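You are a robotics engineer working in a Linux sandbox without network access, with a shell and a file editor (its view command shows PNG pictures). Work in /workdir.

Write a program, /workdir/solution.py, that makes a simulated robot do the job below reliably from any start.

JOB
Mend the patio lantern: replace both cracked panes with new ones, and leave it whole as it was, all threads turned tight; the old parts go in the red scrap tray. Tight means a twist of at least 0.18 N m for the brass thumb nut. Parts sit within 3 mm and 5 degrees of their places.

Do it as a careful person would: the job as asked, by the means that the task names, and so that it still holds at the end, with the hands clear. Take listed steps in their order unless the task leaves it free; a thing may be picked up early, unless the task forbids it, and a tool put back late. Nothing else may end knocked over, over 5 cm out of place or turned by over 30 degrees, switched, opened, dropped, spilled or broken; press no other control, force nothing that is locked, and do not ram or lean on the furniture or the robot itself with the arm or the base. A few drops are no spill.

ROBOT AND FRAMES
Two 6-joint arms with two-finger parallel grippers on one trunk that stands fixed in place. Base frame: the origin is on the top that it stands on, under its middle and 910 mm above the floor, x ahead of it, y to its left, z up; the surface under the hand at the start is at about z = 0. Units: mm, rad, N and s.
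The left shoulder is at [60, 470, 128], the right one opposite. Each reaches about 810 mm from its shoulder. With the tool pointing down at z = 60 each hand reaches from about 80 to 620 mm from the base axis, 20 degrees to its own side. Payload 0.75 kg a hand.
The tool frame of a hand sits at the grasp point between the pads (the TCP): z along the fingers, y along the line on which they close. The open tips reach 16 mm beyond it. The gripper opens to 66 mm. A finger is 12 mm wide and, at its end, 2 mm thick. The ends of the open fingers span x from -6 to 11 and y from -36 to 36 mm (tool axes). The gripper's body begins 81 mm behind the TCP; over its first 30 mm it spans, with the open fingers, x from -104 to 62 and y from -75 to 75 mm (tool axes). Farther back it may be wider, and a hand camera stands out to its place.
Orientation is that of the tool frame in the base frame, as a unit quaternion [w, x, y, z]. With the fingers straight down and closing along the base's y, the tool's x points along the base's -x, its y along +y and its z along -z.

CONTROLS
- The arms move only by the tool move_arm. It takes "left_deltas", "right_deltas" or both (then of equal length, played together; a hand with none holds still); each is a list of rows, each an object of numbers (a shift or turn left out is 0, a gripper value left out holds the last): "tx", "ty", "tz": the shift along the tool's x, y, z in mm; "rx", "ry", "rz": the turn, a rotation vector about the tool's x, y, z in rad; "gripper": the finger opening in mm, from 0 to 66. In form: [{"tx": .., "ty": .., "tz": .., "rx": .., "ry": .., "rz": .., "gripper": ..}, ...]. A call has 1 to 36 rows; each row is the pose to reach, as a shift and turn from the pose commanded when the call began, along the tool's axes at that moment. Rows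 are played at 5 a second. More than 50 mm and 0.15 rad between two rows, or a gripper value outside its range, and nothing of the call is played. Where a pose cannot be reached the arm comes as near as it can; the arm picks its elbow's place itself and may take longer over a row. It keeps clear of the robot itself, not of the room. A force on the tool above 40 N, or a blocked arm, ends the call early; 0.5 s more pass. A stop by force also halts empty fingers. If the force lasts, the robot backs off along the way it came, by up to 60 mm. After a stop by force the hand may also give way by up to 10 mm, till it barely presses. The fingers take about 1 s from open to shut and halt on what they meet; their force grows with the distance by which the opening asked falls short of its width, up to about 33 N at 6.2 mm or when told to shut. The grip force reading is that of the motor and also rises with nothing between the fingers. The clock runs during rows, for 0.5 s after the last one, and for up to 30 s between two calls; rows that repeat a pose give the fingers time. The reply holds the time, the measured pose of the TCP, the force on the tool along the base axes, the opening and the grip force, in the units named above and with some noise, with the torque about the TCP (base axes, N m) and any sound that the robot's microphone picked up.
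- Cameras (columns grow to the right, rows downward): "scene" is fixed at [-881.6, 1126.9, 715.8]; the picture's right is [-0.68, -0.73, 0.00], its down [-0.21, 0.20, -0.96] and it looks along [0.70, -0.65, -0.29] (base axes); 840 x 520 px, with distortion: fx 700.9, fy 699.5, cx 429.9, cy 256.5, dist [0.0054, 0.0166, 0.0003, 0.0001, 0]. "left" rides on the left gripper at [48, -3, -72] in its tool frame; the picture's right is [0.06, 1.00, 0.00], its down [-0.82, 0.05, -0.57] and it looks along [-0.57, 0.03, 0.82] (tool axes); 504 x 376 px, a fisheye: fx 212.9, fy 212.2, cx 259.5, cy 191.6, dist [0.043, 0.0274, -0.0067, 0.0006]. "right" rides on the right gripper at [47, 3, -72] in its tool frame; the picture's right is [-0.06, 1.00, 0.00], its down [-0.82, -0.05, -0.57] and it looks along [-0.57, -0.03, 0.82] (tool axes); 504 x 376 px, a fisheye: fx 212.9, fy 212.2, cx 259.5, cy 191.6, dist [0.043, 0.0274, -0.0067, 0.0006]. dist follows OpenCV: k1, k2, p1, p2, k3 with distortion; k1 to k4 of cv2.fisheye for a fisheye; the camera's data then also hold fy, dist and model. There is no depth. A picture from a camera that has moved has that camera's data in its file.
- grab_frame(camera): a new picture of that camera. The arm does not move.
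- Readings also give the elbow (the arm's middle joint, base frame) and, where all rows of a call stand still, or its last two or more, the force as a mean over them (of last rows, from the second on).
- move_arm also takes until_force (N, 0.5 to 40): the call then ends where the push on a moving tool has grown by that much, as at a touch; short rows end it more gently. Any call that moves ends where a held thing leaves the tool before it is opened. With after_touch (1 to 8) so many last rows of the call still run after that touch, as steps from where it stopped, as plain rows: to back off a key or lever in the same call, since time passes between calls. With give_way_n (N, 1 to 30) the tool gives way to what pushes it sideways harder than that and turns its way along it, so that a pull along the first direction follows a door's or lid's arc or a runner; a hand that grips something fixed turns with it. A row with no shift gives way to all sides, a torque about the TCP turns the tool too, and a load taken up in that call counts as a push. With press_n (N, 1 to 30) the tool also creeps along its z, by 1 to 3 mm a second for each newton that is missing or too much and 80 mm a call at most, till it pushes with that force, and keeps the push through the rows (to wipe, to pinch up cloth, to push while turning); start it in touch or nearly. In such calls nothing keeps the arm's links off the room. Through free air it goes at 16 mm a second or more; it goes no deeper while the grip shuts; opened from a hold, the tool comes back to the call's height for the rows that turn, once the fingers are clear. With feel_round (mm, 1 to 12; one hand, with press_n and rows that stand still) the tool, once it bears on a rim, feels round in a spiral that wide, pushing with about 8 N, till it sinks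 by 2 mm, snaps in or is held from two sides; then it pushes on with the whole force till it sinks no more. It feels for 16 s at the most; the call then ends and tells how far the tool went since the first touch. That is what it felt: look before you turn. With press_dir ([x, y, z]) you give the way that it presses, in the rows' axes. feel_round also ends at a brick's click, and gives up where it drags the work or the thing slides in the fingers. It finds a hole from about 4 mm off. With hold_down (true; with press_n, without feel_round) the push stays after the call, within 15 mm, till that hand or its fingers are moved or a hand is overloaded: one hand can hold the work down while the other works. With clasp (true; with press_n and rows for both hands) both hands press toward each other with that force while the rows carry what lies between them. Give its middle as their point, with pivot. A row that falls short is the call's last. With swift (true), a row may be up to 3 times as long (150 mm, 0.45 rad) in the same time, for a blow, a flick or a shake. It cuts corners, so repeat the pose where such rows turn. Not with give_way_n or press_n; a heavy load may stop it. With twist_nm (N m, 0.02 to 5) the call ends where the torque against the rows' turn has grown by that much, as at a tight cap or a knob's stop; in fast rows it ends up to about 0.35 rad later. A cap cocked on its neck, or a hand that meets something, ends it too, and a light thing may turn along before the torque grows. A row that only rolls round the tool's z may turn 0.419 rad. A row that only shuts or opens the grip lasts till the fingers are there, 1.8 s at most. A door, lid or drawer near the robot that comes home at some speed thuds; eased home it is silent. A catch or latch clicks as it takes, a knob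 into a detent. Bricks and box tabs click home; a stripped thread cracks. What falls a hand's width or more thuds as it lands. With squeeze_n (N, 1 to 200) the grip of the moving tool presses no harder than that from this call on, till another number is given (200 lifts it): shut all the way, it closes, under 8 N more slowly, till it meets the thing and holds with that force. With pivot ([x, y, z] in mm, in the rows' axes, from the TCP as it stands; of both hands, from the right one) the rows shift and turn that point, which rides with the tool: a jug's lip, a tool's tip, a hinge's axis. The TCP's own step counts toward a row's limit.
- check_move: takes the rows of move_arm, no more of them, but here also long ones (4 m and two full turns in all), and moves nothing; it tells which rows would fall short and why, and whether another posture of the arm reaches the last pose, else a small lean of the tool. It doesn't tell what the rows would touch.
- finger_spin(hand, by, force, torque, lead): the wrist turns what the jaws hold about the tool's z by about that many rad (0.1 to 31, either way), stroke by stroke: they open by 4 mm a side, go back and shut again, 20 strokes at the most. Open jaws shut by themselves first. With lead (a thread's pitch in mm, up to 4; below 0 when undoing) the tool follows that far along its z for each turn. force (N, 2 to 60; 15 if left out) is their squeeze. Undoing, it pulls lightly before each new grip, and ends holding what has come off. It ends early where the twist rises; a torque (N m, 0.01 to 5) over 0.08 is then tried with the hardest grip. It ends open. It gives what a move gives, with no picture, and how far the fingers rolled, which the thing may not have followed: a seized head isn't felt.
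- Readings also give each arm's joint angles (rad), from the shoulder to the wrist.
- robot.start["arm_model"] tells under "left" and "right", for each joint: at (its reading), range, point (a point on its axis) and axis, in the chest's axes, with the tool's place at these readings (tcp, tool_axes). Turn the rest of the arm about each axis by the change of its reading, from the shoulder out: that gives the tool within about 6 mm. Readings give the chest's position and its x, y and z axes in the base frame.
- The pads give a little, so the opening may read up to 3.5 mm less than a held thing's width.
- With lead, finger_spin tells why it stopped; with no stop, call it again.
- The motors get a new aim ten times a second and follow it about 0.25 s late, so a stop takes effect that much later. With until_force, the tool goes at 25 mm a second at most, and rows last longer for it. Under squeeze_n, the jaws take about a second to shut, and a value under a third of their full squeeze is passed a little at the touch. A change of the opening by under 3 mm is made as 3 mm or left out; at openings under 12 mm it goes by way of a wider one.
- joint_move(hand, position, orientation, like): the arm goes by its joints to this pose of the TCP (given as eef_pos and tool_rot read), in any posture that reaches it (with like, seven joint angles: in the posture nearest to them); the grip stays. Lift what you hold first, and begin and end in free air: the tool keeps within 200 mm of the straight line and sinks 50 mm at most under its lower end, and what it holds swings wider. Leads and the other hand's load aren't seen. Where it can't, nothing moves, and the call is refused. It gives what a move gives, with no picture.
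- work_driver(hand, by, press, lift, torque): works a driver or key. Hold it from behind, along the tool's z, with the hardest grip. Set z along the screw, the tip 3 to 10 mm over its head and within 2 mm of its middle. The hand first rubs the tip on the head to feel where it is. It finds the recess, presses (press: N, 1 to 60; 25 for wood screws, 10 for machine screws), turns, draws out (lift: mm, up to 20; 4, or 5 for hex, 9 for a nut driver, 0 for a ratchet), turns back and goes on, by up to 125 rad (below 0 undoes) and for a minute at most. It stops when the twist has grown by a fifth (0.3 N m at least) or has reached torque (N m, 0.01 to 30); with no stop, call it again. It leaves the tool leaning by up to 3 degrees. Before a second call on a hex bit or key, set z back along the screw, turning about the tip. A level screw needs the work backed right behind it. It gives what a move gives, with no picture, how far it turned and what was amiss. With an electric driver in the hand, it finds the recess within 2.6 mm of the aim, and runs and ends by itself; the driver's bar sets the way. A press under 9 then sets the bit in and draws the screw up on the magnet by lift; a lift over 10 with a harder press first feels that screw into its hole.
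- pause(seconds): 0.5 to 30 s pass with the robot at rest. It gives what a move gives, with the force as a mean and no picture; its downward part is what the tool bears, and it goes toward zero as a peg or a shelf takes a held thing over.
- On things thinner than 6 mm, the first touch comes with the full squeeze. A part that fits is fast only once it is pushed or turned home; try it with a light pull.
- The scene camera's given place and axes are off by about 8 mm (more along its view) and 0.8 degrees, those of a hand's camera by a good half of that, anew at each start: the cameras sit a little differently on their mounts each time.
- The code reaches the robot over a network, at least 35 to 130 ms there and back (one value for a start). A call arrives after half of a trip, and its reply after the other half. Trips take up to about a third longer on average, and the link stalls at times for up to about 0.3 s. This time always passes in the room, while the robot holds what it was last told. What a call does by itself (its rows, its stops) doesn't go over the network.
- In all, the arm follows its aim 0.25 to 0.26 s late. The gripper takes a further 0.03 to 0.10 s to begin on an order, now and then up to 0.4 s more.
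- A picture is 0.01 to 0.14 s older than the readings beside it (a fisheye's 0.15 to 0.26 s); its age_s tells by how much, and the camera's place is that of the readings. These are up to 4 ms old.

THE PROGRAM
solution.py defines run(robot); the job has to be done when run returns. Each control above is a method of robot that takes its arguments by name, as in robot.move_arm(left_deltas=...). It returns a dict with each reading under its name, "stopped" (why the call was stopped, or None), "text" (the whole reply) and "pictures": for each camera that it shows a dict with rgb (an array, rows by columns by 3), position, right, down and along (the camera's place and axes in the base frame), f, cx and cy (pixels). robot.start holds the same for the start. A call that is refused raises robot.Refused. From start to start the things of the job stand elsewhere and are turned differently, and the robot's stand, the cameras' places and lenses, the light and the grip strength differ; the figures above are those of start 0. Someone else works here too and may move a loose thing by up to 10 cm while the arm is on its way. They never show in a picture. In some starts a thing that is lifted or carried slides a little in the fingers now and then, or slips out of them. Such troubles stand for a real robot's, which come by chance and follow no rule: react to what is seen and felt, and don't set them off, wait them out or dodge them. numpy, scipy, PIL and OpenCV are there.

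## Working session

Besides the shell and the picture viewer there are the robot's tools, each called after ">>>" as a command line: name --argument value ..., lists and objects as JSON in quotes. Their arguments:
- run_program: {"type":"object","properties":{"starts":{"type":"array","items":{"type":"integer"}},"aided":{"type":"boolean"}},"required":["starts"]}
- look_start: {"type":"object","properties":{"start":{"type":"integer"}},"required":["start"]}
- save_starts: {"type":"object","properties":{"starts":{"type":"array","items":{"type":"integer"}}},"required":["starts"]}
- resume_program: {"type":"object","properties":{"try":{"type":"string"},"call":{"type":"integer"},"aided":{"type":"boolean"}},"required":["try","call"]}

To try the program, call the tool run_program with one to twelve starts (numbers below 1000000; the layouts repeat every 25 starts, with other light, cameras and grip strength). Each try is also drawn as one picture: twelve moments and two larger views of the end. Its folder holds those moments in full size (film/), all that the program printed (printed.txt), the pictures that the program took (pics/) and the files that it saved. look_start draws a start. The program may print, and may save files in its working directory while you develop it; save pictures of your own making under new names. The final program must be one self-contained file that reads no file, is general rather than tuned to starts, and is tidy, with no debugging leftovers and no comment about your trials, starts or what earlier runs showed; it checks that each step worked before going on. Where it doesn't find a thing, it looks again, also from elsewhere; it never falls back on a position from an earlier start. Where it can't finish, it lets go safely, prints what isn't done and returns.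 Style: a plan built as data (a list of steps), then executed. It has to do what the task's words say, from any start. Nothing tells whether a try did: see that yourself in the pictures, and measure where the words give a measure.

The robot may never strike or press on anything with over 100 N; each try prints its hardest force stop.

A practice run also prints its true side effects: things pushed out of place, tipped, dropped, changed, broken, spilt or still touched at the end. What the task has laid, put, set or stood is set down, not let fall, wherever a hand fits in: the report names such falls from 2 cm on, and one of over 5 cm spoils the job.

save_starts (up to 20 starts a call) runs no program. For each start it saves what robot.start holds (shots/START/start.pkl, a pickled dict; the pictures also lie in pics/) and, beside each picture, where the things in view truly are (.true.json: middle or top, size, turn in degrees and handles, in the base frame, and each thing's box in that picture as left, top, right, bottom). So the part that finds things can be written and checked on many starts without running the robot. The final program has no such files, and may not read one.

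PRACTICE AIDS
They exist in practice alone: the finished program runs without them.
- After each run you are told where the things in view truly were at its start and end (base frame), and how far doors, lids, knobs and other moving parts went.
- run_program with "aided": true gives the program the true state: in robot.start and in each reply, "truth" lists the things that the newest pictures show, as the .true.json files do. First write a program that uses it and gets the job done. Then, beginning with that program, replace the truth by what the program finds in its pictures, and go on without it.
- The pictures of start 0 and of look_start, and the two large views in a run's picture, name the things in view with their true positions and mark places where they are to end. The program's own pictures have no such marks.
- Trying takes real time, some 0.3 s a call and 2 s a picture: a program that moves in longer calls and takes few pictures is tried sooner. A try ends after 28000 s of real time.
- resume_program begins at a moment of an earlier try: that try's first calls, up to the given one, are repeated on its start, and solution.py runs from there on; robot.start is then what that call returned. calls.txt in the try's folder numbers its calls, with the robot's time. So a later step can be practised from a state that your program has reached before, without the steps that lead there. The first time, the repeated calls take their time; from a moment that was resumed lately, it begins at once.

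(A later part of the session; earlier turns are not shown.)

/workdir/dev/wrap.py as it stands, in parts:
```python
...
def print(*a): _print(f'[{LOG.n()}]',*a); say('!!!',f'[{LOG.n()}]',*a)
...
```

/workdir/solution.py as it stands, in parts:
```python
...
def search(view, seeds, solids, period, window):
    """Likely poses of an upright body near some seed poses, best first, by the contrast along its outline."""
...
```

View /workdir/dev/ends057.png

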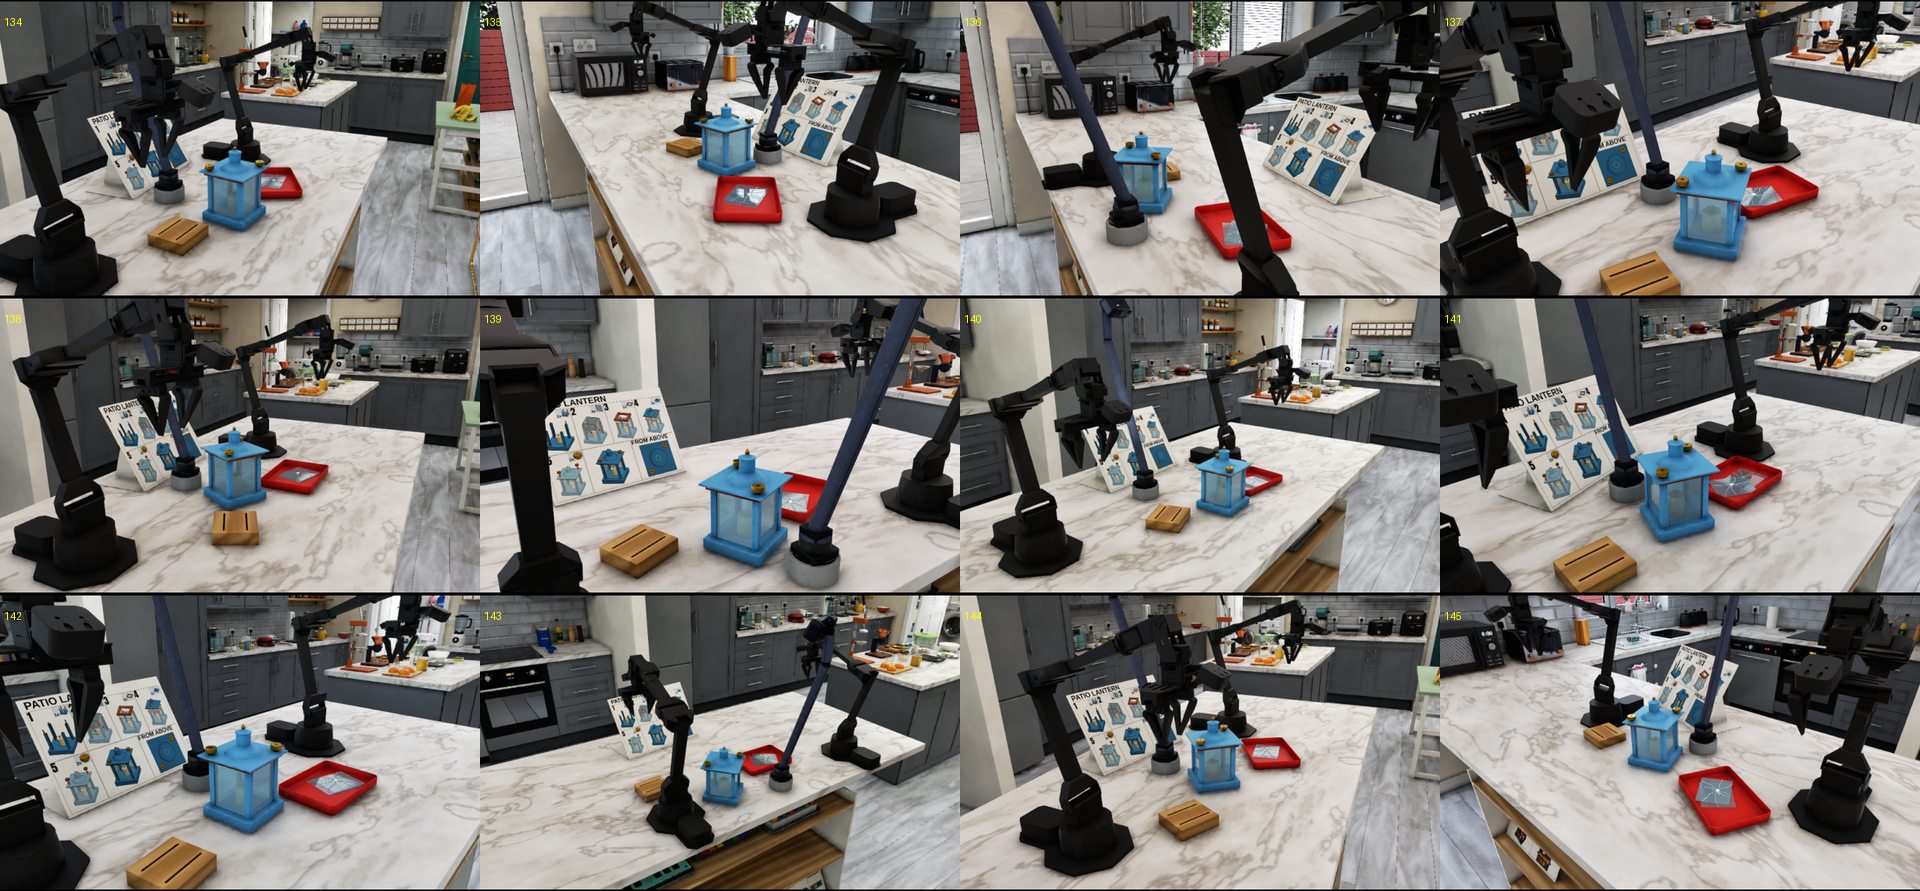

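```bash
cd /workdir && python - <<'E'
import glob,re
allv=[]
for r in sorted(glob.glob('runs/056*')):
    cur=[];fin=[]
    for l in open(r+'/out.txt'):
        if l.startswith('=== STEP'):
            if cur: fin.append(cur[-3:]); cur=[]
        m=re.search(r'resisting_twist (-?[\d.]+)',l)
        if m: cur.append(float(m.group(1)))
    if cur: fin.append(cur[-3:])
    print(r[-8:],fin); allv+=[max(f) for f in fin]
print(min(allv),max(allv))
E
grep -n "#" solution.py | wc -l; grep -n "#" solution.py | cut -c1-150 | head -90; sed -n 1,30p solution.py
```

```text
start110 [[0.03, 0.29, 0.33], [0.09, 0.35, 0.4]]
start111 [[0.26, 0.29, 0.36], [0.27, 0.31, 0.38]]
start112 [[0.05, 0.42, 0.42], [0.24, 0.28, 0.35]]
start113 [[0.25, 0.32, 0.4], [0.15, 0.31, 0.31]]
start114 [[0.22, 0.34, 0.39], [0.05, 0.36, 0.39]]
start115 [[0.27, 0.31, 0.31], [0.26, 0.28, 0.35]]
start116 [[0.05, 0.39, 0.38], [0.08, 0.28, 0.33]]
start117 [[0.23, 0.3, 0.36], [0.23, 0.3, 0.31]]
start118 [[0.03, 0.4, 0.42], [0.04, 0.3, 0.35]]
start119 [[0.07, 0.35, 0.32], [0.27, 0.3, 0.35]]
start120 [[0.03, 0.35, 0.28], [0.11, 0.39, 0.45]]
start121 [[0.05, 0.33, 0.34], [0.05, 0.4, 0.49]]
0.31 0.49
21
16:# --------------------------------------------------------------------- geometry
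98:# ------------------------------------------------------------------- kinematics
157:# --------------------------------------------------------------------- pictures
237:# ----------------------------------------------------------------- solid models
451:# ----------------------------------------------------------------------- models
459:# Where each part belongs in the lantern; a pane's frame is at the middle of its lower edge, with x along it.
509:# colour and height are those of the patch that gives a thing away; period is the turn that leaves it the same.
521:# A loose nut stands upright or upside down, rests on collar and wheel, or lies on its rim.
525:# Grasps are poses of the tool in a part's frame; widths bound what the fingers read on it; weight is in N;
526:# rise is how far it is lifted off the table, and room how far it is kept from other things on its way.
568:# ------------------------------------------------------------------ arm control
797:# ------------------------------------------------------------------------ world
974:# --------------------------------------------------------------- finding things
1133:# ------------------------------------------------------------------ calibration
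1260:# ----------------------------------------------------------------------- cracks
1305:# --------------------------------------------------------------------- handling
1502:# ---------------------------------------------------------- walking the lantern
1503:# The lantern is too heavy to lift. Held by its chimney and tipped onto a corner, it can be swung about that corner.
1675:# --------------------------------------------------------- roof, frame and nuts
1978:# ------------------------------------------------------------------------ panes
2270:# ------------------------------------------------------------------------- plan
"""Mend the patio lantern: open it, swap the two cracked panes, close it and tighten its nuts.

Things are found by fitting solid models to the hand cameras' pictures, which also calibrate the arms. Each grasp
follows a fresh look, and each part is felt into its place. PLAN, near the end, lists the steps.
Lengths are in mm, angles in rad, forces in N; poses are 4 x 4 matrices.
"""
from collections import namedtuple
from itertools import chain, islice, product

import cv2
import numpy as np
from scipy import ndimage
from scipy.spatial.transform import Rotation


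# --------------------------------------------------------------------- geometry

X, Y, Z = np.eye(3)
DEG = np.pi / 180


def unit(v):
    v = np.asarray(v, float)
    return v / np.maximum(np.linalg.norm(v, axis=-1, keepdims=True), 1e-12)


def wrap(angle, period=2 * np.pi):
    return (angle + period / 2) % period - period / 2
```

```bash
cd /workdir && cat src/k_plan.py src/l_run.py; grep -n -i "earlier\|runs\b\|start [0-9]\|debug\|todo\|tried\|print(" solution.py
```

```text
# ------------------------------------------------------------------------- plan

def clear_hands(world):
    for arm in world.arms:
        world.rest(arm)


Step = namedtuple("Step", "words action arguments")
PLAN = [Step("survey the table", survey, ()),
        Step("find the cracked panes", find_cracks, ()),
        Step("walk the lantern within reach", walk_within_reach, ()),
        Step("take off the first nut", unscrew, ("first nut",)),
        Step("take off the second nut", unscrew, ("second nut",)),
        Step("take off the roof", lift_off, ("roof",)),
        Step("take off the frame", lift_off, ("frame",)),
        Step("scrap the first cracked pane", scrap_pane, (1,)),
        Step("scrap the second cracked pane", scrap_pane, (2,)),
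        Step("fit the first new pane", fit_pane, (1,)),
        Step("fit the second new pane", fit_pane, (2,)),
        Step("put back the frame", put_back, ("frame",)),
        Step("put back the roof", put_back, ("roof",)),
        Step("put back one nut", put_back_nut, (1,)),
        Step("tighten that nut", tighten, ()),
        Step("put back the other nut", put_back_nut, (2,)),
        Step("tighten the other nut", tighten, ()),
        Step("walk the lantern home", walk_home, ()),
        Step("clear the hands", clear_hands, ())]


def back_off(world):
    """After a trouble, get both hands into free air."""
    for arm in world.arms:
        if not arm.anchored:
            arm.anchor()
        if world.gaps(arm, [arm.joints])[0] < 15 and not arm.load:
            arm.grip(min(arm.opening + 14, 66))
        for _ in range(3):
            if world.gaps(arm, [arm.joints])[0] < 15:
                lift(arm, 45, 30)


def look_round(world):
    """Look at all things anew, since one that is in the way may have been moved."""
    for name in list(world.poses):
        arm = min(world.arms, key=lambda arm: apart(world.poses[name], pose(shoulder(arm.side))))
        world.rest(world.other(arm))
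        locate(world, arm, name, here=False)
    clear_hands(world)


def perform(world, step):
    """Try a step until it has worked; False if it won't."""
    for attempt in range(6):
        try:
            if attempt:
                back_off(world)
                gather_fallen(world)
            if attempt == 3:
                look_round(world)
            step.action(world, *step.arguments)
            return True
        except (Trouble, world.robot.Refused) as trouble:
            print(f"{step.words}: {trouble}")
            if isinstance(trouble, Slip) and trouble.name == "pane":
                note_pane_fall(world, trouble.pose)
            elif isinstance(trouble, Slip):
                note_fall(world, trouble.name, trouble.pose)
    return False


def put_away(world):
    """Set down whatever the hands still hold: a pane in the tray, a part on the table."""
    for arm in world.arms:
        if arm.load and arm.load.name == "pane":
            if tray_laying(world, arm, 2) is None:
                hand_over(world, arm)
                arm = world.other(arm)
            lay_in_tray(world, arm, 2)
    if any(arm.load for arm in world.arms):
        park(world)


def run(robot):
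    world = World(robot)
    for number, step in enumerate(PLAN):
        if not perform(world, step):
            for action in (back_off, put_away, clear_hands):
                perform(world, Step("let go safely", action, ()))
            print("Not done: " + "; ".join(later.words for later in PLAN[number:]) + ".")
            return
    print("The lantern is mended.")
1560:    """A route close to the rest of an earlier one, else a new one."""
2332:            print(f"{step.words}: {trouble}")
2358:            print("Not done: " + "; ".join(later.words for later in PLAN[number:]) + ".")
2360:    print("The lantern is mended.")
```

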